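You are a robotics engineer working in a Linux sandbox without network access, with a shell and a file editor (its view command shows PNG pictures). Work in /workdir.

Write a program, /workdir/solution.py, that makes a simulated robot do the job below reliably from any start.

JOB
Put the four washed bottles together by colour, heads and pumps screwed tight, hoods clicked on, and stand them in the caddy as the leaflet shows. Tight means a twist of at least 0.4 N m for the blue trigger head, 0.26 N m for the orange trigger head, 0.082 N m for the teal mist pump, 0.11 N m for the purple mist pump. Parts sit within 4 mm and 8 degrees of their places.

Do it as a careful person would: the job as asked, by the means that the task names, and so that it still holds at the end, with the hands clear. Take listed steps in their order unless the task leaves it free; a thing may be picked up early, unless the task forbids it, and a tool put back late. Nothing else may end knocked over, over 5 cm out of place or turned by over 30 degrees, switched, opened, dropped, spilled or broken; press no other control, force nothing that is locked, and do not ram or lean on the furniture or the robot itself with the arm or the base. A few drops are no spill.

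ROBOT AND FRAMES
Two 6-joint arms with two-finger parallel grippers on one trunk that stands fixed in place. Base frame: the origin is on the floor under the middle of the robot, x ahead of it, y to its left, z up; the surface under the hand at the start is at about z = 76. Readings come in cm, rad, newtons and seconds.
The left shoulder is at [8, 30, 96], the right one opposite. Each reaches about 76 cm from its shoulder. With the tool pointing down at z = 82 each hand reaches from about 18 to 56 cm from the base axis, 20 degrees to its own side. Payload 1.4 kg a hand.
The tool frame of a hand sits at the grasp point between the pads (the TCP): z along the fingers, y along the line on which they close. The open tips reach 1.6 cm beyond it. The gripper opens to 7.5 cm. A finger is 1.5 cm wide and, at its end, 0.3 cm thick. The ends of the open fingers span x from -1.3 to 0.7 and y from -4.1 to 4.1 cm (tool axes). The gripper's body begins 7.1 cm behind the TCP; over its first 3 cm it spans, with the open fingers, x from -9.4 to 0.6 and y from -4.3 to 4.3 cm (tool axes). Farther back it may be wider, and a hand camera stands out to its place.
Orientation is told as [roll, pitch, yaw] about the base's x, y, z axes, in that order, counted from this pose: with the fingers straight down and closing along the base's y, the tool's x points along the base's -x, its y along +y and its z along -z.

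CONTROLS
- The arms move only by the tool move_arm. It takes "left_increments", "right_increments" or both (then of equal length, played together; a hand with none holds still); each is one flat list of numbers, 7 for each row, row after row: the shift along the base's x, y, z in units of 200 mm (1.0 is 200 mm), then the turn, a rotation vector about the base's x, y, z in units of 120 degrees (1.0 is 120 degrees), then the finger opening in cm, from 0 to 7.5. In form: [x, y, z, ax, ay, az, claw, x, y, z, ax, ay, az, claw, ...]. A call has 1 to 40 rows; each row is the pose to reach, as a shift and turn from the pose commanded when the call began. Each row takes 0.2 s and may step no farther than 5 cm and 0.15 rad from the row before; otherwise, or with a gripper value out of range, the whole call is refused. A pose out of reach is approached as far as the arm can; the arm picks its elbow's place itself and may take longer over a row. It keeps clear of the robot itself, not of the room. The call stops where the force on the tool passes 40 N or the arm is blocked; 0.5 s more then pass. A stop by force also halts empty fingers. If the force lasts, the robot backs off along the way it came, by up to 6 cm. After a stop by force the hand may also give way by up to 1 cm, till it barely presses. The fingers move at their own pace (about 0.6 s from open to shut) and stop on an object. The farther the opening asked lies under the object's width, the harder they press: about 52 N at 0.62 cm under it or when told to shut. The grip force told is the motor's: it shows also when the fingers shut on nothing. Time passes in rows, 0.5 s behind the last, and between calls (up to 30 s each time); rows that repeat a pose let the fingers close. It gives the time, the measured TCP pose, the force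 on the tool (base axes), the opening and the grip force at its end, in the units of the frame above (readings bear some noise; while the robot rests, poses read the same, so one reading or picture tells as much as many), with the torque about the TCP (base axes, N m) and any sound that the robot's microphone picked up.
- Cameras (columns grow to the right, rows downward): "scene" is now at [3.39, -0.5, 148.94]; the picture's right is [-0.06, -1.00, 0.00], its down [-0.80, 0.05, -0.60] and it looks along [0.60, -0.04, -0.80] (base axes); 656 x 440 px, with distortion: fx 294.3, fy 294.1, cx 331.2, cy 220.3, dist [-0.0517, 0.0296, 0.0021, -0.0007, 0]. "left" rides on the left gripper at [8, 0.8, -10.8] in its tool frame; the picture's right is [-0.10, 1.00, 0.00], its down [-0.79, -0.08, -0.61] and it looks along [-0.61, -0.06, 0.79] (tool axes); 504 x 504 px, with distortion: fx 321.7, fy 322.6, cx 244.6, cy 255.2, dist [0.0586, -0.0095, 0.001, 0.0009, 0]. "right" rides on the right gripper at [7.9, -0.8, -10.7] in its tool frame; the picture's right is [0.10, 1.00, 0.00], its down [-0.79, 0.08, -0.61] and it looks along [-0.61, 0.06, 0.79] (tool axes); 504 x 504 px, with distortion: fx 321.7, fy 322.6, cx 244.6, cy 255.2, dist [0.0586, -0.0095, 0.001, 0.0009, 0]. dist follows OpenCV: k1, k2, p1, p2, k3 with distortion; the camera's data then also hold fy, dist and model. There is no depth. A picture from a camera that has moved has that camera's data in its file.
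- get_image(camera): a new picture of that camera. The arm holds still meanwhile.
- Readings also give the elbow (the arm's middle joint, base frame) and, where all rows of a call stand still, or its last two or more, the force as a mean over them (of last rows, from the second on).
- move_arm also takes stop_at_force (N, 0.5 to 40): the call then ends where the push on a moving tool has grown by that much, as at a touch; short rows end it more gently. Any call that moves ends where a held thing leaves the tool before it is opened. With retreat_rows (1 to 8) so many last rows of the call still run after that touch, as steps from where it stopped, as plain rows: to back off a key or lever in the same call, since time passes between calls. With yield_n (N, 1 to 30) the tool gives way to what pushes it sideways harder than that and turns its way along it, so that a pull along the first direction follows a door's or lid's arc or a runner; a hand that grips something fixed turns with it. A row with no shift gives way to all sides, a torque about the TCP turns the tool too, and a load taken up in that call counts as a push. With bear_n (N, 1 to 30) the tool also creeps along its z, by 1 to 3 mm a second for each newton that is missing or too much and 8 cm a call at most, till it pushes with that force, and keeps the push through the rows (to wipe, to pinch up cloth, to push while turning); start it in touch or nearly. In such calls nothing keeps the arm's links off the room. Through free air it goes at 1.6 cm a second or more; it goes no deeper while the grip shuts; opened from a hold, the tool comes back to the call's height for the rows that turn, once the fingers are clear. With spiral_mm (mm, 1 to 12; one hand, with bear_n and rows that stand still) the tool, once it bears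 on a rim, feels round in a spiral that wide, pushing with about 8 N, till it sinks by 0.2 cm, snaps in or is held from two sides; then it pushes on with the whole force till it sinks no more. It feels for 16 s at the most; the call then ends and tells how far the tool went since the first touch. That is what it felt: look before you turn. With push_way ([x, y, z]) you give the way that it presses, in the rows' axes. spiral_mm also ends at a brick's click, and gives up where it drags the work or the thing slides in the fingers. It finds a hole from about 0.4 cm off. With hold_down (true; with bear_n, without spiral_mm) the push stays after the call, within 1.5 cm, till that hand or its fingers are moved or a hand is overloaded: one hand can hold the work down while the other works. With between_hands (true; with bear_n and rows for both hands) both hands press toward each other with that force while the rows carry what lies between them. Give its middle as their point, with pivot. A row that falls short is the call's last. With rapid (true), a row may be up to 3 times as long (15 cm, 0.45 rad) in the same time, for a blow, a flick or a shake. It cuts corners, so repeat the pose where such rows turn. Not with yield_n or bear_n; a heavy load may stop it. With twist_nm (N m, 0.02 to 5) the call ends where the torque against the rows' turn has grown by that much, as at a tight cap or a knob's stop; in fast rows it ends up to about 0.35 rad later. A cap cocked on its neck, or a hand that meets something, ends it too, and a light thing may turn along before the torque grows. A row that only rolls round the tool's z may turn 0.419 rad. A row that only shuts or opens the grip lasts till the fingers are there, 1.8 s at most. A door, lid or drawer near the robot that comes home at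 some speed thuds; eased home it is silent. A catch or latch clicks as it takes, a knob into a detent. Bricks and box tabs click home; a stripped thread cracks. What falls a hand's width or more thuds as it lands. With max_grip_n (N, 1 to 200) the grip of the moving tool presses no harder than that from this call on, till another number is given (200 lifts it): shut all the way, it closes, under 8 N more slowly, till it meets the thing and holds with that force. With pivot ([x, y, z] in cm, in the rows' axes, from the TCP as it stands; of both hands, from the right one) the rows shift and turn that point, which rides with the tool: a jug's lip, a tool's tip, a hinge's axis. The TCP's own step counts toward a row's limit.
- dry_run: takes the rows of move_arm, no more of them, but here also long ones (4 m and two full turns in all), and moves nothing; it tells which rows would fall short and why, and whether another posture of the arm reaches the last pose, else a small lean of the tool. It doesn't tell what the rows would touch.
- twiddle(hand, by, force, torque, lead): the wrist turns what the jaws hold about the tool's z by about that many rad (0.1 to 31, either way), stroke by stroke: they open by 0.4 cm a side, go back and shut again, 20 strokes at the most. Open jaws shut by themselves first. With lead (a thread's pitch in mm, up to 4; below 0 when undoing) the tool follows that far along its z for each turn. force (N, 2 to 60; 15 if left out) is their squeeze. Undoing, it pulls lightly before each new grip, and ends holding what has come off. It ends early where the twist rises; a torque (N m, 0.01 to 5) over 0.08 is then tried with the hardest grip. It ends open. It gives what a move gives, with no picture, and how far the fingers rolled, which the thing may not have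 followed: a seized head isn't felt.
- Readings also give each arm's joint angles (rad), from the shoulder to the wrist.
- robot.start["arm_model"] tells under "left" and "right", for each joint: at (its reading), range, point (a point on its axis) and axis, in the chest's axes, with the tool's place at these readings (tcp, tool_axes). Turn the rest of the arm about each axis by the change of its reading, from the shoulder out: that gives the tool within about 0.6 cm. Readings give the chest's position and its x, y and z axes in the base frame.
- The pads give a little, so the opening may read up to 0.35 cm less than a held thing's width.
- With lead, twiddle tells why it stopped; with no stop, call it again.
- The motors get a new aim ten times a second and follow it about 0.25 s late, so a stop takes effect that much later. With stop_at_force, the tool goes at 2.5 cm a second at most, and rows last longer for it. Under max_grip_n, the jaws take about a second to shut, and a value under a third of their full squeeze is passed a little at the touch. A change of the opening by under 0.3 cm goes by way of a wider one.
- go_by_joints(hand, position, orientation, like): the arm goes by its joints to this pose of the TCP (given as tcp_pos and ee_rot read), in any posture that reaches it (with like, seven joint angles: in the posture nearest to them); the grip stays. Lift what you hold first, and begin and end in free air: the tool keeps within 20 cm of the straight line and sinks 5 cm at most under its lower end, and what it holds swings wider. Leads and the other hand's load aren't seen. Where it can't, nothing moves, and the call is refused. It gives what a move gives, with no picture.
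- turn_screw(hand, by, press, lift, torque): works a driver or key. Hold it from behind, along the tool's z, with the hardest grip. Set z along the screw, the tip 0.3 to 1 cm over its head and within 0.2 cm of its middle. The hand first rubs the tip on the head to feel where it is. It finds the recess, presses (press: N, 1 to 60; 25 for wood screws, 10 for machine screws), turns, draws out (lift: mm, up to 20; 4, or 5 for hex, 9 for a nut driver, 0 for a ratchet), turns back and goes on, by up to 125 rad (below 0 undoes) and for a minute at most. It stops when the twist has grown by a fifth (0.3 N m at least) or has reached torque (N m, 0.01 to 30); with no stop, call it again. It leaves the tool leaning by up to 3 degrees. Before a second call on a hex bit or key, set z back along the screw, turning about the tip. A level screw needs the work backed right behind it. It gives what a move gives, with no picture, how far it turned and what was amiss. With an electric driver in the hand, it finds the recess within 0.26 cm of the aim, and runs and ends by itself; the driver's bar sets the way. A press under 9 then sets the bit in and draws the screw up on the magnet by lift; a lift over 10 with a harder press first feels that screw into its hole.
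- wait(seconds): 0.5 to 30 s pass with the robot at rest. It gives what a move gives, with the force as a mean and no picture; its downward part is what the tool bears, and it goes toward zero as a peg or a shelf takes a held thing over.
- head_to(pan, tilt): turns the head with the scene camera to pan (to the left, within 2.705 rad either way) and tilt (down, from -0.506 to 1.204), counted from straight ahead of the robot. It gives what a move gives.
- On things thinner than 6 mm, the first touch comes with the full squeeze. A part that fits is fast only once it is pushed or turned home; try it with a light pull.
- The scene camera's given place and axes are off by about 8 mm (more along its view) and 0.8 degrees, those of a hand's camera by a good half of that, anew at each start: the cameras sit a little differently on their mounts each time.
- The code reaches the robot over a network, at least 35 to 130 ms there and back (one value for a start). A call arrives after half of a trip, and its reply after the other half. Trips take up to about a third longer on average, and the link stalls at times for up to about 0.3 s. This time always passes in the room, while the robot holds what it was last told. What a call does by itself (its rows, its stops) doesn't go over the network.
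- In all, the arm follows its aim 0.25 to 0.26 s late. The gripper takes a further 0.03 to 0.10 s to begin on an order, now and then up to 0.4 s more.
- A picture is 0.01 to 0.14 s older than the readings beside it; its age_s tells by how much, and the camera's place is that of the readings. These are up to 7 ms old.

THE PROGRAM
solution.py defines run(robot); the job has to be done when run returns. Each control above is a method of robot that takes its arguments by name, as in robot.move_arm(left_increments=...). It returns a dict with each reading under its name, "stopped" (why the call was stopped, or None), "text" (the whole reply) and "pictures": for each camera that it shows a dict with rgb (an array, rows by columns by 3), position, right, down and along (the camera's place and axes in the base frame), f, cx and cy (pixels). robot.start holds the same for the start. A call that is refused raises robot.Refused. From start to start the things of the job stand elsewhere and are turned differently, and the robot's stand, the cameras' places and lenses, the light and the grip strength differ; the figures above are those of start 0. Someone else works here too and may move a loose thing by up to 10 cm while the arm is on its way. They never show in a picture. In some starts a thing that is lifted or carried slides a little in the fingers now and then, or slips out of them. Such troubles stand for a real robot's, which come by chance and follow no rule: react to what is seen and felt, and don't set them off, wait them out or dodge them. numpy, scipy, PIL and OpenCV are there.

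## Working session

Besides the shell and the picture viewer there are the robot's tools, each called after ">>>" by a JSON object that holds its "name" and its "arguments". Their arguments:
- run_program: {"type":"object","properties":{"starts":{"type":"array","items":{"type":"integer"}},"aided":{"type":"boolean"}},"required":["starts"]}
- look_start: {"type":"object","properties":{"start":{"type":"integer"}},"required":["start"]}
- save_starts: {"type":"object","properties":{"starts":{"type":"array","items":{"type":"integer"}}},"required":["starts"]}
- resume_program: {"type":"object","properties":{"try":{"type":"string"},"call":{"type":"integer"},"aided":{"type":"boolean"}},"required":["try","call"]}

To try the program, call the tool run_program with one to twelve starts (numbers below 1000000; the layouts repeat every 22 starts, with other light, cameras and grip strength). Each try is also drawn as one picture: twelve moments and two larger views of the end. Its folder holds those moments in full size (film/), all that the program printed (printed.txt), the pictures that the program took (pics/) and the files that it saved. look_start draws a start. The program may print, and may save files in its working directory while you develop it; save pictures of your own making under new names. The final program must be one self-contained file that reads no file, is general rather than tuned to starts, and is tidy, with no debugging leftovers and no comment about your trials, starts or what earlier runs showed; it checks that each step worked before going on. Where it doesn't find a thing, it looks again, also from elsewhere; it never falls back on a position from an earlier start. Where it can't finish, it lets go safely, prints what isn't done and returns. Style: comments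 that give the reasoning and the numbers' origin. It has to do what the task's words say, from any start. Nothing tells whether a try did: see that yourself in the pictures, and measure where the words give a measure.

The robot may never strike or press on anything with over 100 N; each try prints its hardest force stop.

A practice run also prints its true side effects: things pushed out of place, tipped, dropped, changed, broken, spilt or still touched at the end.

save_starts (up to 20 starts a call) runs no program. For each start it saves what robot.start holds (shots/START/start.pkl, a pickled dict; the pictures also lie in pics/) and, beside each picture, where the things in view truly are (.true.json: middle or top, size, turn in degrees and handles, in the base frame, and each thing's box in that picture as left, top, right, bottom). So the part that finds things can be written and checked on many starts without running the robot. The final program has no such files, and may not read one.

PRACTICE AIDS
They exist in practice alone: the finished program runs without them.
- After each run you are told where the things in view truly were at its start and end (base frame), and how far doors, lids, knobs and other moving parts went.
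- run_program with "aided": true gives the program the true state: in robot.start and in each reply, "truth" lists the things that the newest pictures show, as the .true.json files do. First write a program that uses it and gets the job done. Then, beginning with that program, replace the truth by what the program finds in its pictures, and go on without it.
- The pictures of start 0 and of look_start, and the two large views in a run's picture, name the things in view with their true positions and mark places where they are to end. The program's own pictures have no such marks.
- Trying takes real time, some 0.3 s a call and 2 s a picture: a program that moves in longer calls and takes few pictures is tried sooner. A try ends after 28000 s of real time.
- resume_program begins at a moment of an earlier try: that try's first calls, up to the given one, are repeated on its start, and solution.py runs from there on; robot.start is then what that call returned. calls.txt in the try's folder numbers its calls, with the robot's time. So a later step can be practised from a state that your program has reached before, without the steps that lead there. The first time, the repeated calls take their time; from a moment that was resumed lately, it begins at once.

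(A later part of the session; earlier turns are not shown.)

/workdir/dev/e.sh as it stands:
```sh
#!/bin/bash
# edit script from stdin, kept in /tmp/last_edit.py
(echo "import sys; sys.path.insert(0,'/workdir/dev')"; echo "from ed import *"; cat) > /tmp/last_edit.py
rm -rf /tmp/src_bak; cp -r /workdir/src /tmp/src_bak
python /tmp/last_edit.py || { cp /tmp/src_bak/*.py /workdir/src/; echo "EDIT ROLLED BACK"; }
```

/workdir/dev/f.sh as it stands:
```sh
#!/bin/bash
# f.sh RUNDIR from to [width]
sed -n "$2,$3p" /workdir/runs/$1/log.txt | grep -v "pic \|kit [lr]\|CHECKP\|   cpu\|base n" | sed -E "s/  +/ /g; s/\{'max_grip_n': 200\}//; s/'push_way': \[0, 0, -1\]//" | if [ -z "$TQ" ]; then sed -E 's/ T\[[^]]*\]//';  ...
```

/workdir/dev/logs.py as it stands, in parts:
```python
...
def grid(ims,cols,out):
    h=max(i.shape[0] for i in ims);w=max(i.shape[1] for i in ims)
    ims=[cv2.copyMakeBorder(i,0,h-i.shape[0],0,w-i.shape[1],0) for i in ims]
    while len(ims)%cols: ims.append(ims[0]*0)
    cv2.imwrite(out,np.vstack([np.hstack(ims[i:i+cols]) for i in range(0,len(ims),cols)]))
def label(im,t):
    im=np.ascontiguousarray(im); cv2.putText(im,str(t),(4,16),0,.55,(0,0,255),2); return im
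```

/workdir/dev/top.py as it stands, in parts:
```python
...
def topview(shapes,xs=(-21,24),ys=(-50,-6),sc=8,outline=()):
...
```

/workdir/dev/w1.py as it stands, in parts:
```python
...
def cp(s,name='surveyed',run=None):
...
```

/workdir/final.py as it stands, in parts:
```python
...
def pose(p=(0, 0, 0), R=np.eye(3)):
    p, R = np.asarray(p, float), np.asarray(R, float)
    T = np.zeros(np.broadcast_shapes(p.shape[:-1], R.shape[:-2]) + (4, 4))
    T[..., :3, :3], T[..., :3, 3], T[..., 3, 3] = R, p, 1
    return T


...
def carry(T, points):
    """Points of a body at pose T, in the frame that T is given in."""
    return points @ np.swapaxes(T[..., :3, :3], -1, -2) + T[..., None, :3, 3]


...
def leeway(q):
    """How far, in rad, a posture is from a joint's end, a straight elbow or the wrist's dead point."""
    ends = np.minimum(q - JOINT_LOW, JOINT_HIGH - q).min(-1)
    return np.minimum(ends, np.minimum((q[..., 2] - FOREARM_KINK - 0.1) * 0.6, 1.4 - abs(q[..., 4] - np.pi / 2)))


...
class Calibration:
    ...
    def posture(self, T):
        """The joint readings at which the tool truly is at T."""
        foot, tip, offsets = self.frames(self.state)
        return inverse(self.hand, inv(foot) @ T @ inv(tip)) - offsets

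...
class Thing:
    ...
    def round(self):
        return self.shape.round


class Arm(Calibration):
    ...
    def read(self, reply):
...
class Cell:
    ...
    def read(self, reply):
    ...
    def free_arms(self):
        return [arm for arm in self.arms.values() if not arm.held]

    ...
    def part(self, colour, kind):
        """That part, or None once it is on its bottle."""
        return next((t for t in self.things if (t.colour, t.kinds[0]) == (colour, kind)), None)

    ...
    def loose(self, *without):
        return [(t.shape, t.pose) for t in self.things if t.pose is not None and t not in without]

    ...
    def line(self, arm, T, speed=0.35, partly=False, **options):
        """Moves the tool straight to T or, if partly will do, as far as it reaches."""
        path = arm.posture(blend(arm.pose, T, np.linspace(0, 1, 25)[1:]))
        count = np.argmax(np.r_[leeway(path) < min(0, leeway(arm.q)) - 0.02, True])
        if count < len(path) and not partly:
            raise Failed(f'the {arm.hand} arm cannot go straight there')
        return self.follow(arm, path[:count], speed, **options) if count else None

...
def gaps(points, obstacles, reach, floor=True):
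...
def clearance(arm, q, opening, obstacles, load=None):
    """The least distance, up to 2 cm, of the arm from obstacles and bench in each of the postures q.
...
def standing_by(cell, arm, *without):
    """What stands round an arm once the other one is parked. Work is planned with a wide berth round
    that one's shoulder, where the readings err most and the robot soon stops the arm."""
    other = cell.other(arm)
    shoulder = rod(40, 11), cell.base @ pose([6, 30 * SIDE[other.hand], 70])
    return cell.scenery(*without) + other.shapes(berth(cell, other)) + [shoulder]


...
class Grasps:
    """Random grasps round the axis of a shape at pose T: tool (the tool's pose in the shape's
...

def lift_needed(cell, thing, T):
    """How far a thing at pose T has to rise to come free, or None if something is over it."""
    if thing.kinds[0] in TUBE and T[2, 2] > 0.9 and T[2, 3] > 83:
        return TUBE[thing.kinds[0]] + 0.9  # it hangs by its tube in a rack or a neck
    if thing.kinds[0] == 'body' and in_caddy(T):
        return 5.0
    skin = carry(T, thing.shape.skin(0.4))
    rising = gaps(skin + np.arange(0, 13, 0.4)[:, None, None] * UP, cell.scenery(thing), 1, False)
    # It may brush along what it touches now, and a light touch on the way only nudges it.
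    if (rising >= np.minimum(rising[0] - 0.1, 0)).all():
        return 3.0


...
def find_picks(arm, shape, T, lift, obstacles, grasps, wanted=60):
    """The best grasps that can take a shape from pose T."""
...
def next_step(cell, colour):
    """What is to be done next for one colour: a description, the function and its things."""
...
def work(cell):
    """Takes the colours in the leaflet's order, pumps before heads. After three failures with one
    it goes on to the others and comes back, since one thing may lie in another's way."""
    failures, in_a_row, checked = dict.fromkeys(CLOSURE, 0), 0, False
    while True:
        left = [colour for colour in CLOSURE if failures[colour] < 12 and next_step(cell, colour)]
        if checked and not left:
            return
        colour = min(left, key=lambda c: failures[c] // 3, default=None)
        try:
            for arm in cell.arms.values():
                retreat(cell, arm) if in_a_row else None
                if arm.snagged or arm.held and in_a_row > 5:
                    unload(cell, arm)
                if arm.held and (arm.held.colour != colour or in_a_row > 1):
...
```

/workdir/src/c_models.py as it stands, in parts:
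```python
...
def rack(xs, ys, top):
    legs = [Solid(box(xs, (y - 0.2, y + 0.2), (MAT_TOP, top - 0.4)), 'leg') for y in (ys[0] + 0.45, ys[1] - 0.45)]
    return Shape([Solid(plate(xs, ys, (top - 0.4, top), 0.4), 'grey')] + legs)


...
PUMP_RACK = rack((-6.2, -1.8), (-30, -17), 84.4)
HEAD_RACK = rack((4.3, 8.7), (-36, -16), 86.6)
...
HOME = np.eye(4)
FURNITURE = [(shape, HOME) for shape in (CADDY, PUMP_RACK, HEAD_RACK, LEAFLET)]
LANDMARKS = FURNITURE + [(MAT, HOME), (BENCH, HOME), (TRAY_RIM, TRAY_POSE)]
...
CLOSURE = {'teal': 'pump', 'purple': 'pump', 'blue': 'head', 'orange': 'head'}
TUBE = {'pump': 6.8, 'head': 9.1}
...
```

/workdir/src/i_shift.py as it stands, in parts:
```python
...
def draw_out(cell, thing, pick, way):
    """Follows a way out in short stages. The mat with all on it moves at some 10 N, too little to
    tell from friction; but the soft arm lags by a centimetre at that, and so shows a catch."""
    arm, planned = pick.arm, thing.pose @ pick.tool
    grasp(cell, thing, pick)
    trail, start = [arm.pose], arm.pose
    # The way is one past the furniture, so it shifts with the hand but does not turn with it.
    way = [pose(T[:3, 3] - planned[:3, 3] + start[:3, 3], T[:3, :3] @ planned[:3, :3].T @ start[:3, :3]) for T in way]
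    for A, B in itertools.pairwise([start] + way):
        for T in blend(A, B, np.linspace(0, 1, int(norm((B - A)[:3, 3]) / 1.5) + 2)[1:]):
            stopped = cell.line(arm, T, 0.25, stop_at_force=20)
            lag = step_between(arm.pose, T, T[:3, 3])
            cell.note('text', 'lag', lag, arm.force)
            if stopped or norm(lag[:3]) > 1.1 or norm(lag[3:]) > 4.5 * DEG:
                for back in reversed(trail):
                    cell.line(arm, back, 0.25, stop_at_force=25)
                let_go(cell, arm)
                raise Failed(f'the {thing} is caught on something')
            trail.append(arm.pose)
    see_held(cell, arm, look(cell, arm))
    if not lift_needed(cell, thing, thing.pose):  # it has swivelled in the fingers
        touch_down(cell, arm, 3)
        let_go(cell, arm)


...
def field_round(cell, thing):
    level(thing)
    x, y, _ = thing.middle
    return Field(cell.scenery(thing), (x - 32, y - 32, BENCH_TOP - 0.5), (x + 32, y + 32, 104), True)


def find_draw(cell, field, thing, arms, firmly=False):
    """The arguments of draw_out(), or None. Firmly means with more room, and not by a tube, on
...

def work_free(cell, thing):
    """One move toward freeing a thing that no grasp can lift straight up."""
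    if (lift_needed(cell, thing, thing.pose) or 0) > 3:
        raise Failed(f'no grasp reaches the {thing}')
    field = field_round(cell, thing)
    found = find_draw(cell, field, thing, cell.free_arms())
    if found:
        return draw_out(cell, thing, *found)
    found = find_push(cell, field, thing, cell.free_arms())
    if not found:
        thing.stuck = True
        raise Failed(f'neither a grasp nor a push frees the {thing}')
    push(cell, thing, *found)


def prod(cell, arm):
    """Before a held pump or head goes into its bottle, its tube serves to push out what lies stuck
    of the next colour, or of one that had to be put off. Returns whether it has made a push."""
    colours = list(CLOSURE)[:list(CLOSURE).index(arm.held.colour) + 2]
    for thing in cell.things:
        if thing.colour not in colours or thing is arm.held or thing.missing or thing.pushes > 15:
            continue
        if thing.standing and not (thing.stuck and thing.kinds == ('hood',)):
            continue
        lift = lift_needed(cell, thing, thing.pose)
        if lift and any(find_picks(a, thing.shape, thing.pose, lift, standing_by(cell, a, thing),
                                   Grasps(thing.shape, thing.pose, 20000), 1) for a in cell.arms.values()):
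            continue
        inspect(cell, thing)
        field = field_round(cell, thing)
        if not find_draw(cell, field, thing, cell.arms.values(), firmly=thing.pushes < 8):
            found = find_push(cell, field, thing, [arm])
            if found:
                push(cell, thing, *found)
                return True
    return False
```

```bash
cd /workdir; grep -n "STEP\|FAILED\|BUG\|PUSH\|OUTLOOK\|PICK\|heard: thud" runs/035_start127/log.txt | cut -c1-170 | sed -n '12,200p'
```

```text
379:   OUTLOOK 13.22964645562816 12.14360032506508 1
380:   PUSH blue head right [  3.29 -22.82  78.6 ] [ 0.22  0.18 -0.96] [-1.71 -4.7   0.  ] [  0.66 -27.16  78.64] [-0.79  0.57 -0.23]
405:   STEP screw the purple pump on
416:   OUTLOOK 9.688501828930823 9.845615894903911 2
417:   PUSH blue head right [ -2.9  -28.36  78.38] [ 0.78  0.11 -0.61] [-0.34  3.99  0.  ] [ -0.33 -26.7   78.71] [-0.48  0.84 -0.24]
439:   STEP screw the purple pump on
451:   OUTLOOK 8.817208286773461 9.241536027180816 5
452:   PUSH blue head right [ -2.98 -27.8   77.42] [ 0.67  0.03 -0.74] [-1.    2.83  0.  ] [ -0.41 -26.91  78.64] [-0.42  0.88 -0.23]
473:   STEP screw the purple pump on
484:   OUTLOOK 9.695914744616104 8.481508341279271 1
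485:   PUSH blue head right [  1.51 -21.52  77.71] [ 0.03 -0.01 -1.  ] [-0.07 -4.    0.  ] [ -1.76 -27.62  78.69] [-0.15  0.96 -0.24]
516:   STEP screw the purple pump on
527:   OUTLOOK 9.757155176878141 9.55950735914647 1
528:   PUSH blue head right [  0.64 -22.3   78.02] [ 0.04  0.06 -1.  ] [ 0.74 -2.91  0.  ] [ -1.21 -28.4   78.67] [-0.46  0.86 -0.23]
555:   STEP screw the purple pump on
567:   OUTLOOK 10.925811128381948 10.506700481937727 1
568:   PUSH blue head right [ -4.47 -25.55  77.16] [ 0.66  0.49 -0.58] [2.   0.12 0.  ] [  0.3  -29.73  78.47] [-0.5   0.86 -0.14]
589:   STEP screw the purple pump on
601:   OUTLOOK 10.149489729498688 4.933638930965339 1
602:   PUSH blue head right [  0.56 -25.69  77.85] [ 0.04 -0.34 -0.94] [ 0.74 -5.95  0.  ] [  1.35 -33.88  78.51] [-0.56  0.82 -0.15]
627:   STEP screw the purple pump on
638:   OUTLOOK 10.754517586224592 4.7612238604450265 1
639:   PUSH blue head right [ -0.2  -21.52  77.51] [-0.03 -0.1  -0.99] [ 0.36 -6.99  0.  ] [  0.62 -34.13  78.63] [-0.34  0.92 -0.18]
667:   STEP screw the purple pump on
678:   OUTLOOK 12.495659609365449 10.281059314304898 1
679:   PUSH blue head right [  0.73 -26.17  77.67] [ 0.01 -0.47 -0.88] [ 0.98 -4.9   0.  ] [  0.82 -33.22  78.53] [-0.14  0.98 -0.13]
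706:   STEP screw the purple pump on
718:   OUTLOOK 12.249489729498688 7.571176096233725 1
719:   PUSH blue head right [  3.22 -24.96  77.23] [ 0.32 -0.26 -0.91] [ 0.77 -5.95  0.  ] [ -0.55 -31.83  78.46] [-0.03  0.99 -0.12]
747:   STEP screw the purple pump on
760:   OUTLOOK 10.132028911031057 5.248501887942531 1
761:   PUSH blue head right [  1.62 -26.12  79.14] [ 0.17 -0.42 -0.89] [-1.35 -5.85  0.  ] [ -1.43 -32.59  78.81] [ 0.23  0.94 -0.26]
796:   STEP screw the purple pump on
851:   STEP tighten the purple pump
895:   STEP put the purple hood on
913:   PICK purple hood right hood m22.5 op+2.2 z2.8 | tilt1 az-28 p[-13.7 -28.3  79.5] lw0.29 -> tilt0 az174 p[-10.9 -35.7  88.6] lw0.49
949:   STEP stand the purple bottle in the caddy
952:   PICK purple bottle right collar m11.1 op+2.2 z9.0 | tilt16 az-76 p[-11.  -35.4  85.7] lw0.81 -> tilt16 az98 p[ 0.  -3.1 86.4] lw0.46
1009:   STEP screw the blue head on
1012:   OUTLOOK 11.378451322591985 13.038294654646908 7
1013:   PUSH blue head right [  0.72 -31.46  77.9 ] [ 0.35  0.38 -0.86] [-0.74  0.67  0.  ] [  0.24 -28.96  78.51] [-0.73  0.66 -0.18]
1044:   OUTLOOK 11.677003657861642 inf 6
1045:   FAILED neither a grasp nor a push frees the blue head
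1047:   STEP screw the blue head on
1050:   OUTLOOK 10.832028911031058 inf 7
1051:   FAILED neither a grasp nor a push frees the blue head
1053:   STEP screw the blue head on
1056:   PICK blue head right tube m1.9 op+2.2 z-3.3 | tilt71 az41 p[  2.8 -31.1  79.8] lw0.27
1105:   PICK blue body left neck m3.5 op+2.2 z11.7 | tilt80 az-64 p[-10.    3.1  88.3] lw0.34 -> tilt81 az-73 p[-11.9 -34.   88.3] lw0.26
1161:   PICK blue body right body m9.9 op+0.9 z5.5 | tilt34 az59 p[-11.5 -34.1  82.1] lw0.71 -> tilt34 az136 p[-13.2  18.6  82.1] lw0.40
1202:   PICK blue body left body m11.5 op+1.9 z4.1 | tilt46 az49 p[-13.1  18.4  81.2] lw0.64 -> tilt46 az-96 p[-13.7  33.8  80.7] lw0.61
1237:   PICK blue head left collar m13.8 op+0.6 z0.9 | tilt39 az-2 p[-8.2 26.4 79.4] lw0.48 -> tilt73 az-63 p[-13.9  34.4  88.6] lw0.20
1247:   FAILED the blue head lies otherwise than it seemed
1256:   STEP screw the orange head on
1266:   OUTLOOK 16.125049783210503 15.769298611268526 1
1267:   PUSH orange head right [  3.71 -33.17  79.03] [ 0.82  0.29 -0.5 ] [ 0.15 -0.99  0.  ] [  6.48 -31.52  87.75] [0.28 0.45 0.85]
1295:   OUTLOOK 15.662435565298214 inf 2
1296:   FAILED neither a grasp nor a push frees the orange head
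1298:   STEP screw the orange head on
1301:   OUTLOOK 15.729898987322333 15.803950914576376 1
1302:   PUSH orange head right [  3.63 -32.39  78.48] [ 0.66  0.34 -0.67] [ 0.35 -0.94  0.  ] [  6.41 -31.5   87.75] [0.24 0.44 0.86]
1328:   OUTLOOK 3.609976010051631 inf 3
1329:   FAILED neither a grasp nor a push frees the orange head
1331:   STEP screw the orange head on
1334:   OUTLOOK 3.9861167699714404 inf 3
1335:   FAILED neither a grasp nor a push frees the orange head
1337:   STEP screw the blue head on
1340:   PICK blue head left collar m13.6 op+0.6 z1.2 | tilt43 az-9 p[-8.  26.3 79.2] lw0.39 -> tilt69 az-62 p[-14.   34.5  88.9] lw0.27
1359:   OUTLOOK 3.594987983715776 inf 1
1407:   STEP screw the blue head on
1410:   PICK blue head left shroud m6.2 op+2.2 z4.1 | tilt1 az-72 p[-13.8  33.9  91.9] lw0.43
1442:   STEP tighten the blue head
1506:   STEP stand the blue bottle in the caddy
1523:   PICK blue bottle left collar m10.8 op+2.2 z11.4 | tilt14 az77 p[-12.1  26.8  88.1] lw0.42 -> tilt14 az-77 p[-0.  10.3 88.8] lw0.41
1586:   STEP screw the orange head on
1589:   OUTLOOK 3.9808544624835447 inf 2
1590:   FAILED neither a grasp nor a push frees the orange head
1593:   STEP screw the orange head on
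1596:   OUTLOOK 2.594974746830583 inf 2
1597:   FAILED neither a grasp nor a push frees the orange head
1599:   STEP screw the orange head on
1602:   OUTLOOK 3.9861167699714404 inf 3
1603:   FAILED neither a grasp nor a push frees the orange head
1605:   STEP screw the orange head on
1608:   OUTLOOK 3.5248737341529157 inf 3
1609:   FAILED neither a grasp nor a push frees the orange head
1611:   STEP screw the orange head on
1614:   OUTLOOK 3.294974746830583 inf 3
1615:   FAILED neither a grasp nor a push frees the orange head
1617:   STEP screw the orange head on
1620:   OUTLOOK 2.706217782649107 inf 2
1621:   FAILED neither a grasp nor a push frees the orange head
```

```bash
cd /workdir; grep -n "orange head" runs/035_start127/log.txt | cut -c1-200 | head -60
```

```text
28:   orange head search 5 [0.95 0.73]
1166:   orange head MISSING
1255:   orange head search 2 [0.86 0.6  0.53]
1256:   STEP screw the orange head on
1265:  fit180 orange head n808 sup0.86 d[0.38 0.07 0.19] r[ 1.2 -0.7  0.4] -> [  6.48 -31.52  87.75] ax[0.28 0.45 0.85] 
1267:   PUSH orange head right [  3.71 -33.17  79.03] [ 0.82  0.29 -0.5 ] [ 0.15 -0.99  0.  ] [  6.48 -31.52  87.75] [0.28 0.45 0.85]
1272:  fit181 orange head n325 sup0.90 d[-0.23  0.05 -0.08] r[ 0.3 -0.3  0.8] -> [  6.28 -31.47  87.66] ax[0.27 0.45 0.85] 
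1276:  fit182 orange head n269 sup0.90 d[ 0.06  0.01 -0.03] r[-0.3 -0.4  1. ] -> [  6.37 -31.48  87.63] ax[0.25 0.46 0.85] 
1287:  fit183 orange head n255 sup0.93 d[-0.12 -0.07 -0.07] r[0.4 0.1 3.1] -> [  6.42 -31.61  87.67] ax[0.25 0.46 0.85] 
1294:  fit184 orange head n793 sup0.73 d[-0.05  0.08  0.11] r[ 0.8 -1.3 -0.5] -> [  6.41 -31.5   87.75] ax[0.24 0.44 0.86] 
1296:   FAILED neither a grasp nor a push frees the orange head
1298:   STEP screw the orange head on
1302:   PUSH orange head right [  3.63 -32.39  78.48] [ 0.66  0.34 -0.67] [ 0.35 -0.94  0.  ] [  6.41 -31.5   87.75] [0.24 0.44 0.86]
1307:  fit185 orange head n334 sup0.85 d[-0.05  0.01 -0.03] r[-0.1  0.9 -0.1] -> [  6.33 -31.49  87.74] ax[0.25 0.45 0.86] 
1311:  fit186 orange head n234 sup0.92 d[-0.01  0.18 -0.07] r[-0.4 -0.   1. ] -> [  6.34 -31.33  87.68] ax[0.24 0.46 0.86] 
1320:  fit187 orange head n205 sup0.96 d[-0.05  0.2  -0.1 ] r[-2.5 -4.3 -7.4] -> [  6.38 -31.31  87.65] ax[0.23 0.45 0.86] 
1327:  fit188 orange head n800 sup0.82 d[-0.02 -0.07  0.16] r[-0.1  1.8 -1.2] -> [  6.26 -31.37  87.84] ax[0.27 0.45 0.85] 
1329:   FAILED neither a grasp nor a push frees the orange head
1331:   STEP screw the orange head on
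1335:   FAILED neither a grasp nor a push frees the orange head
1586:   STEP screw the orange head on
1590:   FAILED neither a grasp nor a push frees the orange head
1593:   STEP screw the orange head on
1597:   FAILED neither a grasp nor a push frees the orange head
1599:   STEP screw the orange head on
1603:   FAILED neither a grasp nor a push frees the orange head
1605:   STEP screw the orange head on
1609:   FAILED neither a grasp nor a push frees the orange head
1611:   STEP screw the orange head on
1615:   FAILED neither a grasp nor a push frees the orange head
1617:   STEP screw the orange head on
1621:   FAILED neither a grasp nor a push frees the orange head
```

View /workdir/runs/035_start127/film.png

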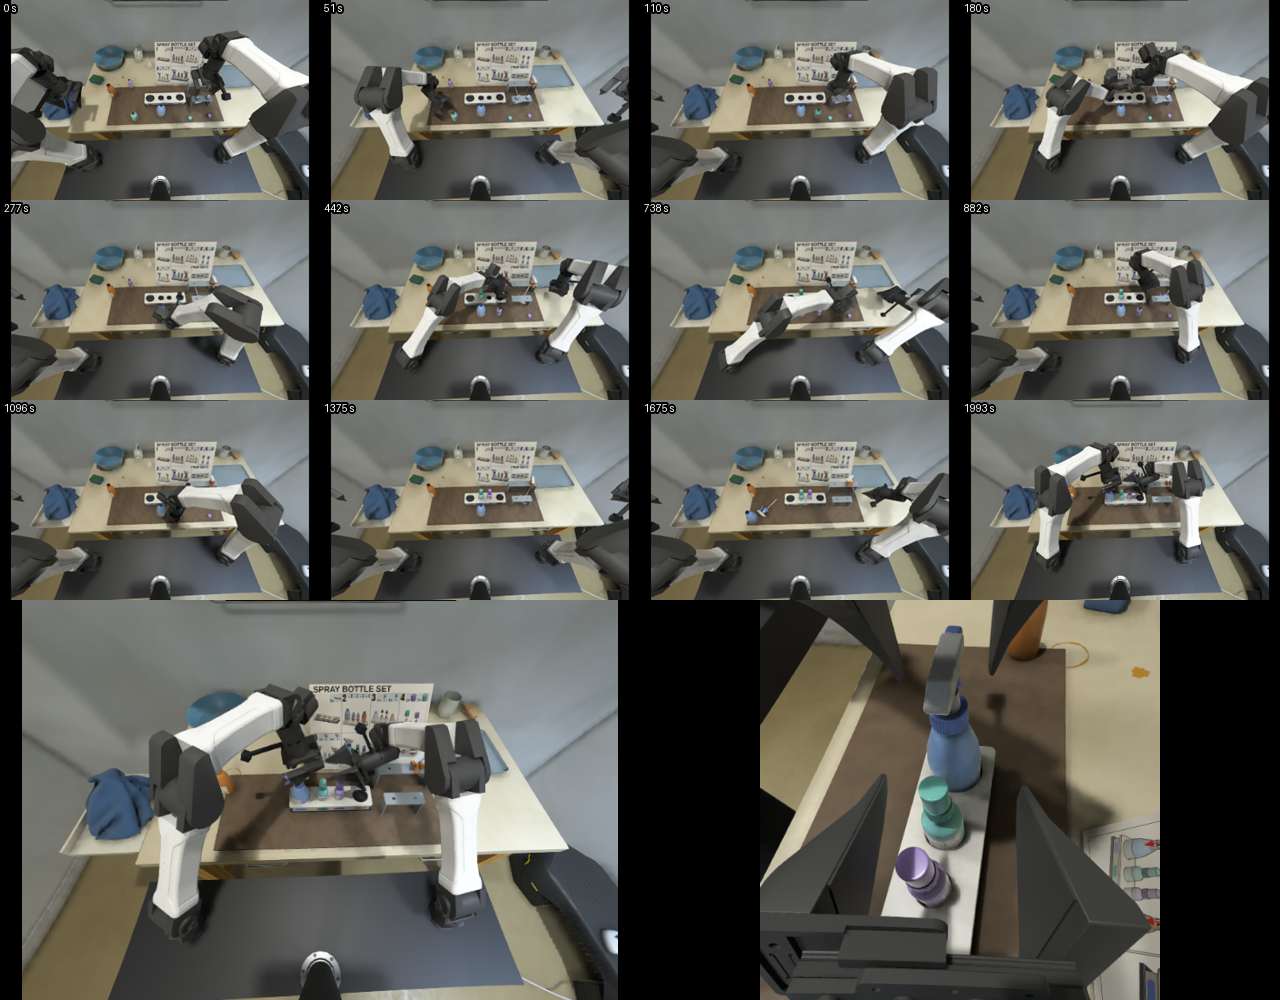

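```bash
cd /workdir; grep -n "PUSH\|STEP" runs/035_start127/log.txt | head -22 | cut -c1-150; cd dev; cat > w16.py <<'E'
from top import *
import re
r=sys.argv[1]
L=[l for l in open(f'/workdir/runs/{r}/log.txt') if 'STEP' in l or 'PUSH' in l]
s=0; ims=[]
for l in L:
    if 'STEP' in l: s+=1; continue
    v=[np.array(x.split(),float) for x in re.findall(r'\[([^\]]*)\]',l)]
    cell=cp(0,f's{s}',r)[0]; xs,ys,sc=(-12,16),(-44,-10),8
    im=topview(FURNITURE+cell.loose(*[a.held for a in cell.arms.values()]),xs,ys,sc)
    px=lambda p:(int((ys[1]-p[1])*sc),int((xs[1]-p[0])*sc))
    cv2.arrowedLine(im,px(v[0]),px(v[0]+v[2]),(0,0,255),2); cv2.line(im,px(v[3]+5*v[4]),px(v[3]-9*v[4]),(0,255,0),1)
    ims.append(label(im,f's{s} z{v[0][2]:.1f}'))
grid(ims[:20],5,'/workdir/v/a.png')
E
python w16.py 035_start127
```

```text
39:   STEP screw the teal pump on
149:   STEP tighten the teal pump
186:   STEP put the teal hood on
242:   STEP stand the teal bottle in the caddy
307:   STEP screw the purple pump on
380:   PUSH blue head right [  3.29 -22.82  78.6 ] [ 0.22  0.18 -0.96] [-1.71 -4.7   0.  ] [  0.66 -27.16  78.64] [-0.79  0.57 -0.23]
405:   STEP screw the purple pump on
417:   PUSH blue head right [ -2.9  -28.36  78.38] [ 0.78  0.11 -0.61] [-0.34  3.99  0.  ] [ -0.33 -26.7   78.71] [-0.48  0.84 -0.24]
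439:   STEP screw the purple pump on
452:   PUSH blue head right [ -2.98 -27.8   77.42] [ 0.67  0.03 -0.74] [-1.    2.83  0.  ] [ -0.41 -26.91  78.64] [-0.42  0.88 -0.23]
473:   STEP screw the purple pump on
485:   PUSH blue head right [  1.51 -21.52  77.71] [ 0.03 -0.01 -1.  ] [-0.07 -4.    0.  ] [ -1.76 -27.62  78.69] [-0.15  0.96 -0.24]
516:   STEP screw the purple pump on
528:   PUSH blue head right [  0.64 -22.3   78.02] [ 0.04  0.06 -1.  ] [ 0.74 -2.91  0.  ] [ -1.21 -28.4   78.67] [-0.46  0.86 -0.23]
555:   STEP screw the purple pump on
568:   PUSH blue head right [ -4.47 -25.55  77.16] [ 0.66  0.49 -0.58] [2.   0.12 0.  ] [  0.3  -29.73  78.47] [-0.5   0.86 -0.14]
589:   STEP screw the purple pump on
602:   PUSH blue head right [  0.56 -25.69  77.85] [ 0.04 -0.34 -0.94] [ 0.74 -5.95  0.  ] [  1.35 -33.88  78.51] [-0.56  0.82 -0.15]
627:   STEP screw the purple pump on
639:   PUSH blue head right [ -0.2  -21.52  77.51] [-0.03 -0.1  -0.99] [ 0.36 -6.99  0.  ] [  0.62 -34.13  78.63] [-0.34  0.92 -0.18]
667:   STEP screw the purple pump on
679:   PUSH blue head right [  0.73 -26.17  77.67] [ 0.01 -0.47 -0.88] [ 0.98 -4.9   0.  ] [  0.82 -33.22  78.53] [-0.14  0.98 -0.13]
```

View /workdir/v/a.png

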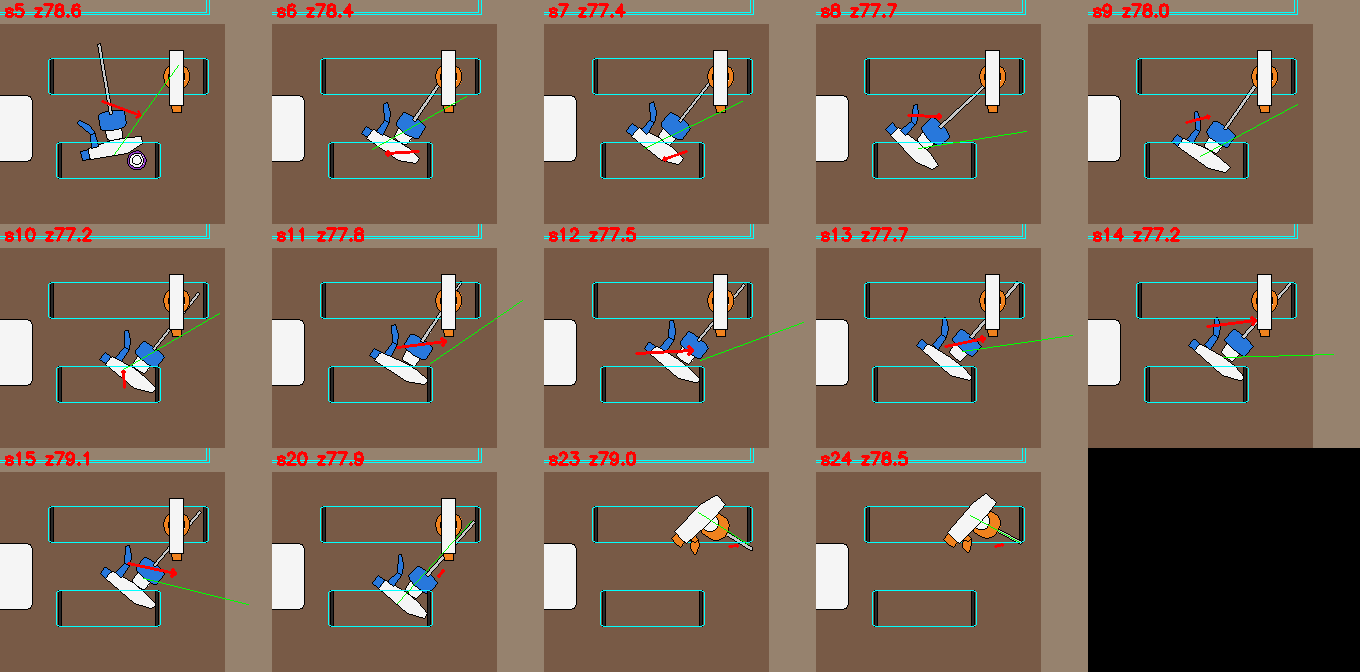

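```bash
cd /workdir; grep -n "^TUBE\|^LOOSE\|^def rack" -A1 src/c_models.py | head; grep -n "lift_needed" src/*.py | cut -c1-140; bash dev/e.sh <<'E'
sub('g_plan', '''def lift_needed(cell, thing, T):
    """How far a thing at pose T has to rise to come free, or None if something is over it."""
    if thing.kinds[0] in TUBE and T[2, 2] > 0.9 and T[2, 3] > 83:
''', '''def askew(thing):
    """Whether a pump or head hangs so aslant in its rack that its tube would jam if it rose straight up."""
    if thing.kinds[0] not in TUBE or not 0.5 < thing.pose[2, 2] < np.cos(12 * DEG):
        return False
    tube = carry(thing.pose, np.outer(np.linspace(0, -4, 20), UP))
    return gaps(tube, RACKS, 1, False).min() < 0


def lift_needed(cell, thing):
    """How far a thing has to rise to come free, or None if something is over it."""
    T = thing.pose
    if thing.kinds[0] in TUBE and T[2, 2] > 0.9 and T[2, 3] > 83 and not askew(thing):
''')
import re
for f in ('g_plan','i_shift'):
    p=f'/workdir/src/{f}.py'; s=open(p).read(); open(p,'w').write(s.replace('lift_needed(cell, thing, thing.pose)','lift_needed(cell, thing)'))
sub('c_models', "FURNITURE = [", "RACKS = [(PUMP_RACK, HOME), (HEAD_RACK, HOME)]\nFURNITURE = [")
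sub('i_shift', '''def work_free(cell, thing):
''', '''def find_unthreading(cell, thing):
    """The arguments of draw_out() for what hangs askew: it comes out along its tube."""
    trail = thing.pose @ pose(np.outer(np.linspace(0, TUBE[thing.kinds[0]] + 0.9, 8), UP))
    found = []
    for arm in cell.free_arms():
        obstacles = standing_by(cell, arm, thing)
        for pick in find_picks(arm, thing.shape, thing.pose, 0, obstacles, Grasps(thing.shape, thing.pose, 30000), 150):
            q = arm.posture(trail @ pick.tool)
            if pick.what != 'tube' and leeway(q).min() > 0.06 and clearance(arm, q, pick.width, obstacles).min() > 0.2:
                found.append((pick, [trail[-1] @ pick.tool]))
                break
    return max(found, key=lambda f: f[0].merit, default=None)


def work_free(cell, thing):
''')
sub('i_shift', '''    field = field_round(cell, thing)
    found = find_draw(cell, field, thing, cell.free_arms())
''', '''    field = field_round(cell, thing)
    found = find_unthreading(cell, thing) if askew(thing) else find_draw(cell, field, thing, cell.free_arms())
''')
sub('i_shift', '''    for thing in cell.things:
        if thing.colour not in colours or thing is arm.held or thing.missing or thing.pushes > 15:
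            continue
        if thing.standing and not (thing.stuck and thing.kinds == ('hood',)):
            continue
''', '''    # The tube of a head that still hangs in its rack is in the way; that head can push on later.
    most = 5 if any(hangs(t) and t is not arm.held for t in cell.things if t.kinds == ('head',)) else 20
    for thing in cell.things:
        if thing.colour not in colours or thing is arm.held or thing.missing or thing.pushes >= most or askew(thing):
            continue
        if thing.standing and not (thing.stuck and thing.kinds == ('hood',)):
            continue
''')
sub('i_shift', "firmly=thing.pushes < 8", "firmly=thing.pushes < 10")
sub('g_plan', '''def askew(thing):
''', '''def in_rack(thing):
    """Whether a pump's or head's tube goes down through a rack."""
    if thing.kinds[0] not in TUBE or thing.pose is None or thing.pose[2, 2] < 0.5:
        return False
    return gaps(carry(thing.pose, np.outer(np.linspace(0, -4, 20), UP)), RACKS, 1, False).min() < 0


def askew(thing):
''')
sub('g_plan', '''    if thing.kinds[0] not in TUBE or not 0.5 < thing.pose[2, 2] < np.cos(12 * DEG):
        return False
    tube = carry(thing.pose, np.outer(np.linspace(0, -4, 20), UP))
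    return gaps(tube, RACKS, 1, False).min() < 0
''', '''    return in_rack(thing) and thing.pose[2, 2] < np.cos(12 * DEG)
''')
sub('i_shift', "any(hangs(t) and t is not arm.held for t in cell.things if t.kinds == ('head',))", "any(t.kinds == ('head',) and in_rack(t) for t in cell.things)")
sub('k_job', '''    """Takes the colours in the leaflet's order, pumps before heads. After three failures with one
    it goes on to the others and comes back, since one thing may lie in another's way."""
    failures, in_a_row, checked = dict.fromkeys(CLOSURE, 0), 0, False
    while True:
        left = [colour for colour in CLOSURE if failures[colour] < 12 and next_step(cell, colour)]
''', '''    """Takes the pumps before the heads, as the leaflet does, and a head in the rack before one that
    lies below. After three failures with one colour it goes on to the others and comes back, since
    one thing may lie in another's way."""
    lying = [t.colour for t in cell.things if t.kinds == ('head',) and not in_rack(t)]
    failures, in_a_row, checked = dict.fromkeys(sorted(CLOSURE, key=lambda c: c in lying), 0), 0, False
    while True:
        left = [colour for colour in failures if failures[colour] < 12 and next_step(cell, colour)]
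''')
E
grep -ln "lift_needed(cell,[a-z]*,[a-z]*.pose)" dev/*.py; sed -i -E 's/lift_needed\(cell,([a-z]+),[a-z]+\.pose\)/lift_needed(cell,\1)/' dev/*.py; cd dev; cat > w17.py <<'E'
from w1 import *
for s in range(22):
    if s==15: continue
    cell,run=cp(s); print(s,[(t.colour[0]+t.kinds[0][0],int(in_rack(t)),int(askew(t))) for t in cell.things if t.kinds[0] in TUBE])
cell,_=cp(0,'f12','035_start127'); h=cell.part('orange','head'); print(askew(h),lift_needed(cell,h))
for k in range(3):
    t=time.time(); f=find_unthreading(cell,h); print(f and (f[0].arm.hand,f[0].what,f[0].merit,(h.pose@f[0].tool)[:3,2:].T.round(2),f[1][0][:3,3]),time.time()-t)
E
python w17.py
```

```text
49:def rack(xs, ys, top):
50-    legs = [Solid(box(xs, (y - 0.2, y + 0.2), (MAT_TOP, top - 0.4)), 'leg') for y in (ys[0] + 0.45, ys[1] - 0.45)]
--
104:TUBE = {'pump': 6.8, 'head': 9.1}
105-SEAT = {'pump': 7.72, 'head': 10.25}  # a tight collar's lower rim above the bottle's bottom
106:LOOSE = {'pump': 8.1, 'head': 10.9}  # the same before the thread takes
107-STARTED = {'pump': 7.92, 'head': 10.65}  # and after half a turn
src/g_plan.py:281:def lift_needed(cell, thing, T):
src/g_plan.py:437:    lift = lift_needed(cell, thing, thing.pose)
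src/i_shift.py:163:    if not lift_needed(cell, thing, thing.pose):  # it has swivelled in the fingers
src/i_shift.py:398:    if (lift_needed(cell, thing, thing.pose) or 0) > 3:
src/i_shift.py:420:        lift = lift_needed(cell, thing, thing.pose)
dev/m2.py
dev/w13.py
dev/w5.py
dev/y3.py
0 [('tp', 1, 0), ('pp', 1, 0), ('bh', 1, 0), ('oh', 0, 0)]
1 [('tp', 1, 0), ('pp', 1, 0), ('bh', 0, 0), ('oh', 0, 0)]
2 [('tp', 1, 0), ('pp', 1, 0), ('bh', 0, 0), ('oh', 0, 0)]
3 [('tp', 1, 0), ('pp', 1, 0), ('bh', 1, 0), ('oh', 0, 0)]
4 [('tp', 1, 0), ('pp', 1, 0), ('bh', 1, 0), ('oh', 0, 0)]
5 [('tp', 1, 0), ('pp', 1, 0), ('bh', 0, 0), ('oh', 1, 0)]
6 [('tp', 1, 0), ('pp', 1, 0), ('bh', 0, 0), ('oh', 0, 0)]
7 [('tp', 1, 0), ('pp', 1, 0), ('bh', 0, 0), ('oh', 0, 0)]
8 [('tp', 1, 0), ('pp', 1, 0), ('bh', 0, 0), ('oh', 0, 0)]
9 [('tp', 1, 0), ('pp', 1, 0), ('bh', 1, 0), ('oh', 0, 0)]
10 [('tp', 1, 0), ('pp', 1, 0), ('bh', 0, 0), ('oh', 0, 0)]
11 [('tp', 1, 0), ('pp', 1, 0), ('bh', 1, 0), ('oh', 0, 0)]
12 [('tp', 1, 0), ('pp', 1, 0), ('bh', 0, 0), ('oh', 0, 0)]
13 [('tp', 1, 0), ('pp', 1, 0), ('bh', 1, 0), ('oh', 0, 0)]
14 [('tp', 1, 0), ('pp', 1, 0), ('bh', 0, 0), ('oh', 0, 0)]
16 [('tp', 1, 0), ('pp', 1, 0), ('bh', 1, 0), ('oh', 0, 0)]
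17 [('tp', 1, 0), ('pp', 1, 0), ('bh', 0, 0), ('oh', 1, 0)]
18 [('tp', 1, 0), ('pp', 1, 0), ('bh', 0, 0), ('oh', 0, 0)]
19 [('tp', 1, 0), ('pp', 1, 0), ('bh', 1, 0), ('oh', 0, 0)]
20 [('tp', 1, 0), ('pp', 1, 0), ('bh', 1, 0), ('oh', 0, 0)]
21 [('tp', 1, 0), ('pp', 1, 0), ('bh', 1, 0), ('oh', 0, 0)]
True None
('right', np.str_('collar'), np.float64(5.7331211086301845), array([[  0.4 ,   0.6 ,  -0.7 ],
       [  6.18, -31.48,  88.45]]), array([  8.86, -27.01,  96.98])) 1.9233081340789795
('right', np.str_('collar'), np.float64(5.369229955279472), array([[  0.46,   0.69,  -0.57],
       [  6.02, -31.72,  88.71]]), array([  8.7 , -27.24,  97.24])) 2.1163864135742188
('right', np.str_('collar'), np.float64(5.8659597453022005), array([[  0.31,   0.54,  -0.79],
       [  6.26, -31.38,  88.56]]), array([  8.94, -26.91,  97.09])) 2.065687656402588
```

```bash
cd /workdir; grep -n "STEP\|FAILED" runs/035_start130/log.txt | sed -n '11,22p'; n=$(grep -n "STEP stand the blue" runs/035_start130/log.txt | head -1 | cut -d: -f1); bash dev/f.sh 035_start130 $((n+8)) $((n+95)) 170
```

```text
743:   STEP screw the blue head on
781:   STEP tighten the blue head
856:   STEP stand the blue bottle in the caddy
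938:   FAILED the blue bottle does not stand right in the caddy
941:   STEP stand the blue bottle in the caddy
1037:   FAILED the blue bottle does not stand right in the caddy
1040:   STEP stand the blue bottle in the caddy
1101:   STEP screw the orange head on
1240:   STEP screw the orange head on
1278:   STEP tighten the orange head
1342:   STEP stand the orange bottle in the caddy
 #508 t910.1 r n2 p[41.11, -32.06, 93.61] F[0.4, -1.4, 0.1] o1.83/53.8 
 #509 t911.7 r n3 p[41.24, -32.13, 91.24] F[3.4, -0.6, 0.5] o1.83/53.4 {'stop_at_force': 20} 
 #510 t912.7 r n2 p[41.11, -32.07, 90.99] F[2.3, -0.5, -0.4] o1.83/53.9 
 #511 t913.7 r n2 p[41.08, -31.93, 90.79] F[0.4, -1.0, 1.8] o1.83/53.7 {'stop_at_force': 20} 
 #512 t915.1 r n4 p[41.08, -31.94, 90.77] F[-3.3, -0.3, 0.1] o1.83/53.4 {'bear_n': 3, } 
 #513 t916.2 r n1 p[41.06, -31.93, 90.67] F[0.5, -0.4, 1.5] o5.14/0.0  
 #514 t917.8 r n5 p[41.21, -31.74, 95.04] F[0.0, 0.2, -2.9] o5.14/0.1 
 fit115 blue bottle n258 sup0.99 d[-0.01 -0.17 0.13] r[ 0.1 0.1 -0.7] -> [-13.37 -32.17 76.73] ax[ 0. -0. 1.] 
 PICK blue bottle right collar m5.4 op+0.6 z10.5 | tilt77 az32 p[-14. -32.6 87.3] lw0.27 -> tilt77 az-0 p[-0.7 10.2 87.9] lw0.54
 #516 t924.2 r n20 p[32.15, -37.62, 93.7] F[0.8, -1.7, 0.2] o5.14/0.0 
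 #517 t925.2 r n1 p[32.11, -37.6, 93.65] F[-0.2, -1.4, -0.4] o3.93/0.2  
 fit116 blue bottle n304 sup0.90 d[ 0.02 -0.12 0.13] r[-0.1 0.1 0.2] -> [-13.35 -32.32 76.73] ax[0. 0. 1.] 
 #519 t927.5 r n7 p[36.83, -35.01, 88.7] F[-1.2, -0.4, 1.7] o3.93/0.0 
 fit117 blue bottle n308 sup0.94 d[-0.14 0.01 0.04] r[ 0.1 -0.3 0.2] -> [-13.44 -32.27 76.64] ax[-0. -0. 1.] 
 #521 t929.0 r n3 p[37.51, -34.38, 88.1] F[-1.4, -0.4, 1.9] o3.93/0.1 
 #522 t930.2 r n3 p[38.44, -33.92, 87.82] F[-0.8, -0.3, -0.1] o3.93/0.0 
 #523 t931.2 r n2 p[38.58, -33.84, 87.82] F[-0.3, -0.8, 0.0] o3.93/0.2 
 #524 t932.4 r n2 p[38.33, -33.69, 87.69] F[-1.4, -1.2, 3.0] o3.93/0.0 
 #525 t933.4 r n2 p[38.28, -33.92, 87.9] F[1.3, -0.7, -3.9] o3.93/0.0 
 #526 t934.4 r n2 p[38.42, -33.8, 87.96] F[-1.7, 0.0, -0.7] o3.93/0.1 
 #527 t936.1 r n4 p[40.37, -32.69, 87.38] F[-1.7, -0.5, 1.4] o3.93/0.0 {'stop_at_force': 20} 
 #528 t937.1 r n1 p[40.35, -32.67, 87.4] F[0.0, -0.6, 0.0] o3.28/54.1  
 #529 t939.0 r n5 p[40.35, -32.63, 90.1] F[0.3, 0.4, -3.6] o3.28/54.0 {'stop_at_force': 25} 
 fit118 blue bottle n299 sup0.90 d[ 0.04 0.05 -0.01] r[ 0.6 -0.5 -1.1] -> [-13.42 -32.17 79.31] ax[-0. -0.02 1. ] 
 #531 t946.5 r n32 p[53.66, 10.6, 92.85] F[-0.4, -0.3, 0.7] o3.28/54.3 
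 fit119 blue bottle n296 sup0.97 d[0.13 0.01 0.02] r[ 0.1 -0.6 -0.1] -> [-0.02 10.53 81.74] ax[-0.01 0.01 1. ] 
 #533 t951.2 l n17 p[55.46, 17.35, 93.29] F[7.7, 1.1, -0.3] o7.5/0.0 
 fit120 blue bottle n357 sup0.79 d[-0.03 0.01 0.03] r[-0. 1.3 0. ] -> [-0.29 10.46 81.65] ax[0.02 0.01 1. ] 
 fit121 blue bottle n357 sup0.79 d[-0.03 0.01 0.03] r[0. 1.4 0.2] -> [-0.3 10.46 81.65] ax[0.02 0.01 1. ] 
 COMPARE 1 (0.25, 5) [-0.03 0.01 0.02 0.01 1.39 0.22] [0.05 0.05 0.06 0.29 0.36 0.48]
 #535 t953.1 r n3 p[53.64, 10.19, 91.94] F[-1.9, -2.9, 0.2] o3.28/53.9 
 #536 t954.1 r n2 p[53.7, 10.1, 91.92] F[-0.6, 0.2, -0.4] o3.28/54.3 
 #537 t955.1 r n2 p[53.78, 10.09, 91.94] F[-1.0, -0.6, 0.6] o3.28/53.9 
 #538 t956.1 r n2 p[53.81, 10.08, 91.96] F[-2.6, -2.7, -1.1] o3.28/53.9 
 #539 t958.2 r n4 p[54.02, 10.26, 90.92] F[-1.7, -0.4, -0.1] o3.28/54.5 {'stop_at_force': 12} ["stopped in row 4 (right hand): the force on the tool changed by as much as
 #540 t959.6 r n4 p[54.0, 10.26, 90.7] F[-4.1, -3.1, 6.2] o3.28/53.5 {'bear_n': 4, } 
 #541 t970.8 r n4 p[52.75, 10.71, 88.52] F[-1.0, -1.1, 1.1] o3.28/54.4 {'bear_n': 10, , 'spiral_mm': 4} ['the right tool went since the first touch: [-0.98, 0.24, -2.32]'
 SPIRAL [ 0.46 10.78 77.64]
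 #542 t972.2 r n4 p[52.77, 10.7, 88.32] F[-2.2, -2.8, 5.0] o3.28/53.8 {'bear_n': 4, } 
 fit122 blue bottle n279 sup0.90 d[-0.26 0. -0.03] r[ 0. 4.2 -0. ] -> [-0.27 10.74 77.44] ax[-0.06 -0.01 1. ] 
 fit123 blue bottle n278 sup0.94 d[-0.07 -0.02 0.02] r[-0.4 0. 0.1] -> [-0.35 10.67 77.46] ax[-0.06 -0.01 1. ] 
 fit124 blue bottle n287 sup0.43 d[ 0.26 0.07 -0. ] r[-0.9 -0.3 -2.3] -> [ 0.03 10.66 77.44] ax[-0.07 0. 1. ] 
 fit125 blue bottle n286 sup0.89 d[ 0.51 -0.48 0.22] r[0.4 2.2 0.3] -> [-0.07 10.31 77.65] ax[-0.02 -0.02 1. ] 
 COMPARE 2 (0.25, 5) [ 0.33 -0.21 0.14 -0.28 0.87 0.46] [0.04 0.04 0.03 0.19 0.22 0.29]
 #545 t974.8 r n1 p[52.81, 10.71, 88.42] F[-1.3, -2.2, 0.8] o4.27/0.0  
 #546 t976.4 r n5 p[48.13, 10.99, 87.69] F[1.4, 2.6, -1.4] o4.27/0.0 
 fit126 blue bottle n293 sup0.97 d[-0.27 0.19 0.1 ] r[ 0. -0.9 -0.9] -> [-0.56 10.6 77.5 ] ax[-0.02 -0. 1. ] 
 fit127 blue bottle n349 sup0.90 d[ 0.1 -0.21 0.17] r[ 0.3 -0.1 -0.8] -> [-0.57 10.44 77.57] ax[-0. -0.01 1. ] 
 FAILED the blue bottle does not stand right in the caddy
 #549 t978.1 r n2 p[48.45, 11.01, 89.04] F[0.7, 1.8, 0.3] o4.27/0.0 {'stop_at_force': 25} 
 STEP stand the blue bottle in the caddy
 PICK blue bottle left shroud m10.6 op+2.2 z14.7 | tilt50 az-95 p[-0.7 9.4 92.2] lw0.38 -> tilt51 az-90 p[-0. 9.3 92.1] lw0.37
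 #550 t987.7 r n29 p[25.84, -54.5, 107.83] F[1.3, -1.6, 0.2] o4.27/0.1 
 #551 t990.9 l n13 p[53.78, 12.49, 95.07] F[-8.3, -1.3, -0.3] o7.5/0.0 
 #552 t991.9 l n1 p[53.82, 12.49, 95.05] F[-3.8, -0.5, -0.4] o4.8/0.0  
 fit128 blue bottle n243 sup0.97 d[-0.01 0.02 0.08] r[ 0.3 -0. 0.4] -> [-0.6 10.45 77.48] ax[-0. -0.01 1. ] 
 #554 t993.3 l n2 p[53.62, 12.52, 94.83] F[4.3, 0.2, -0.1] o4.8/0.1 
```

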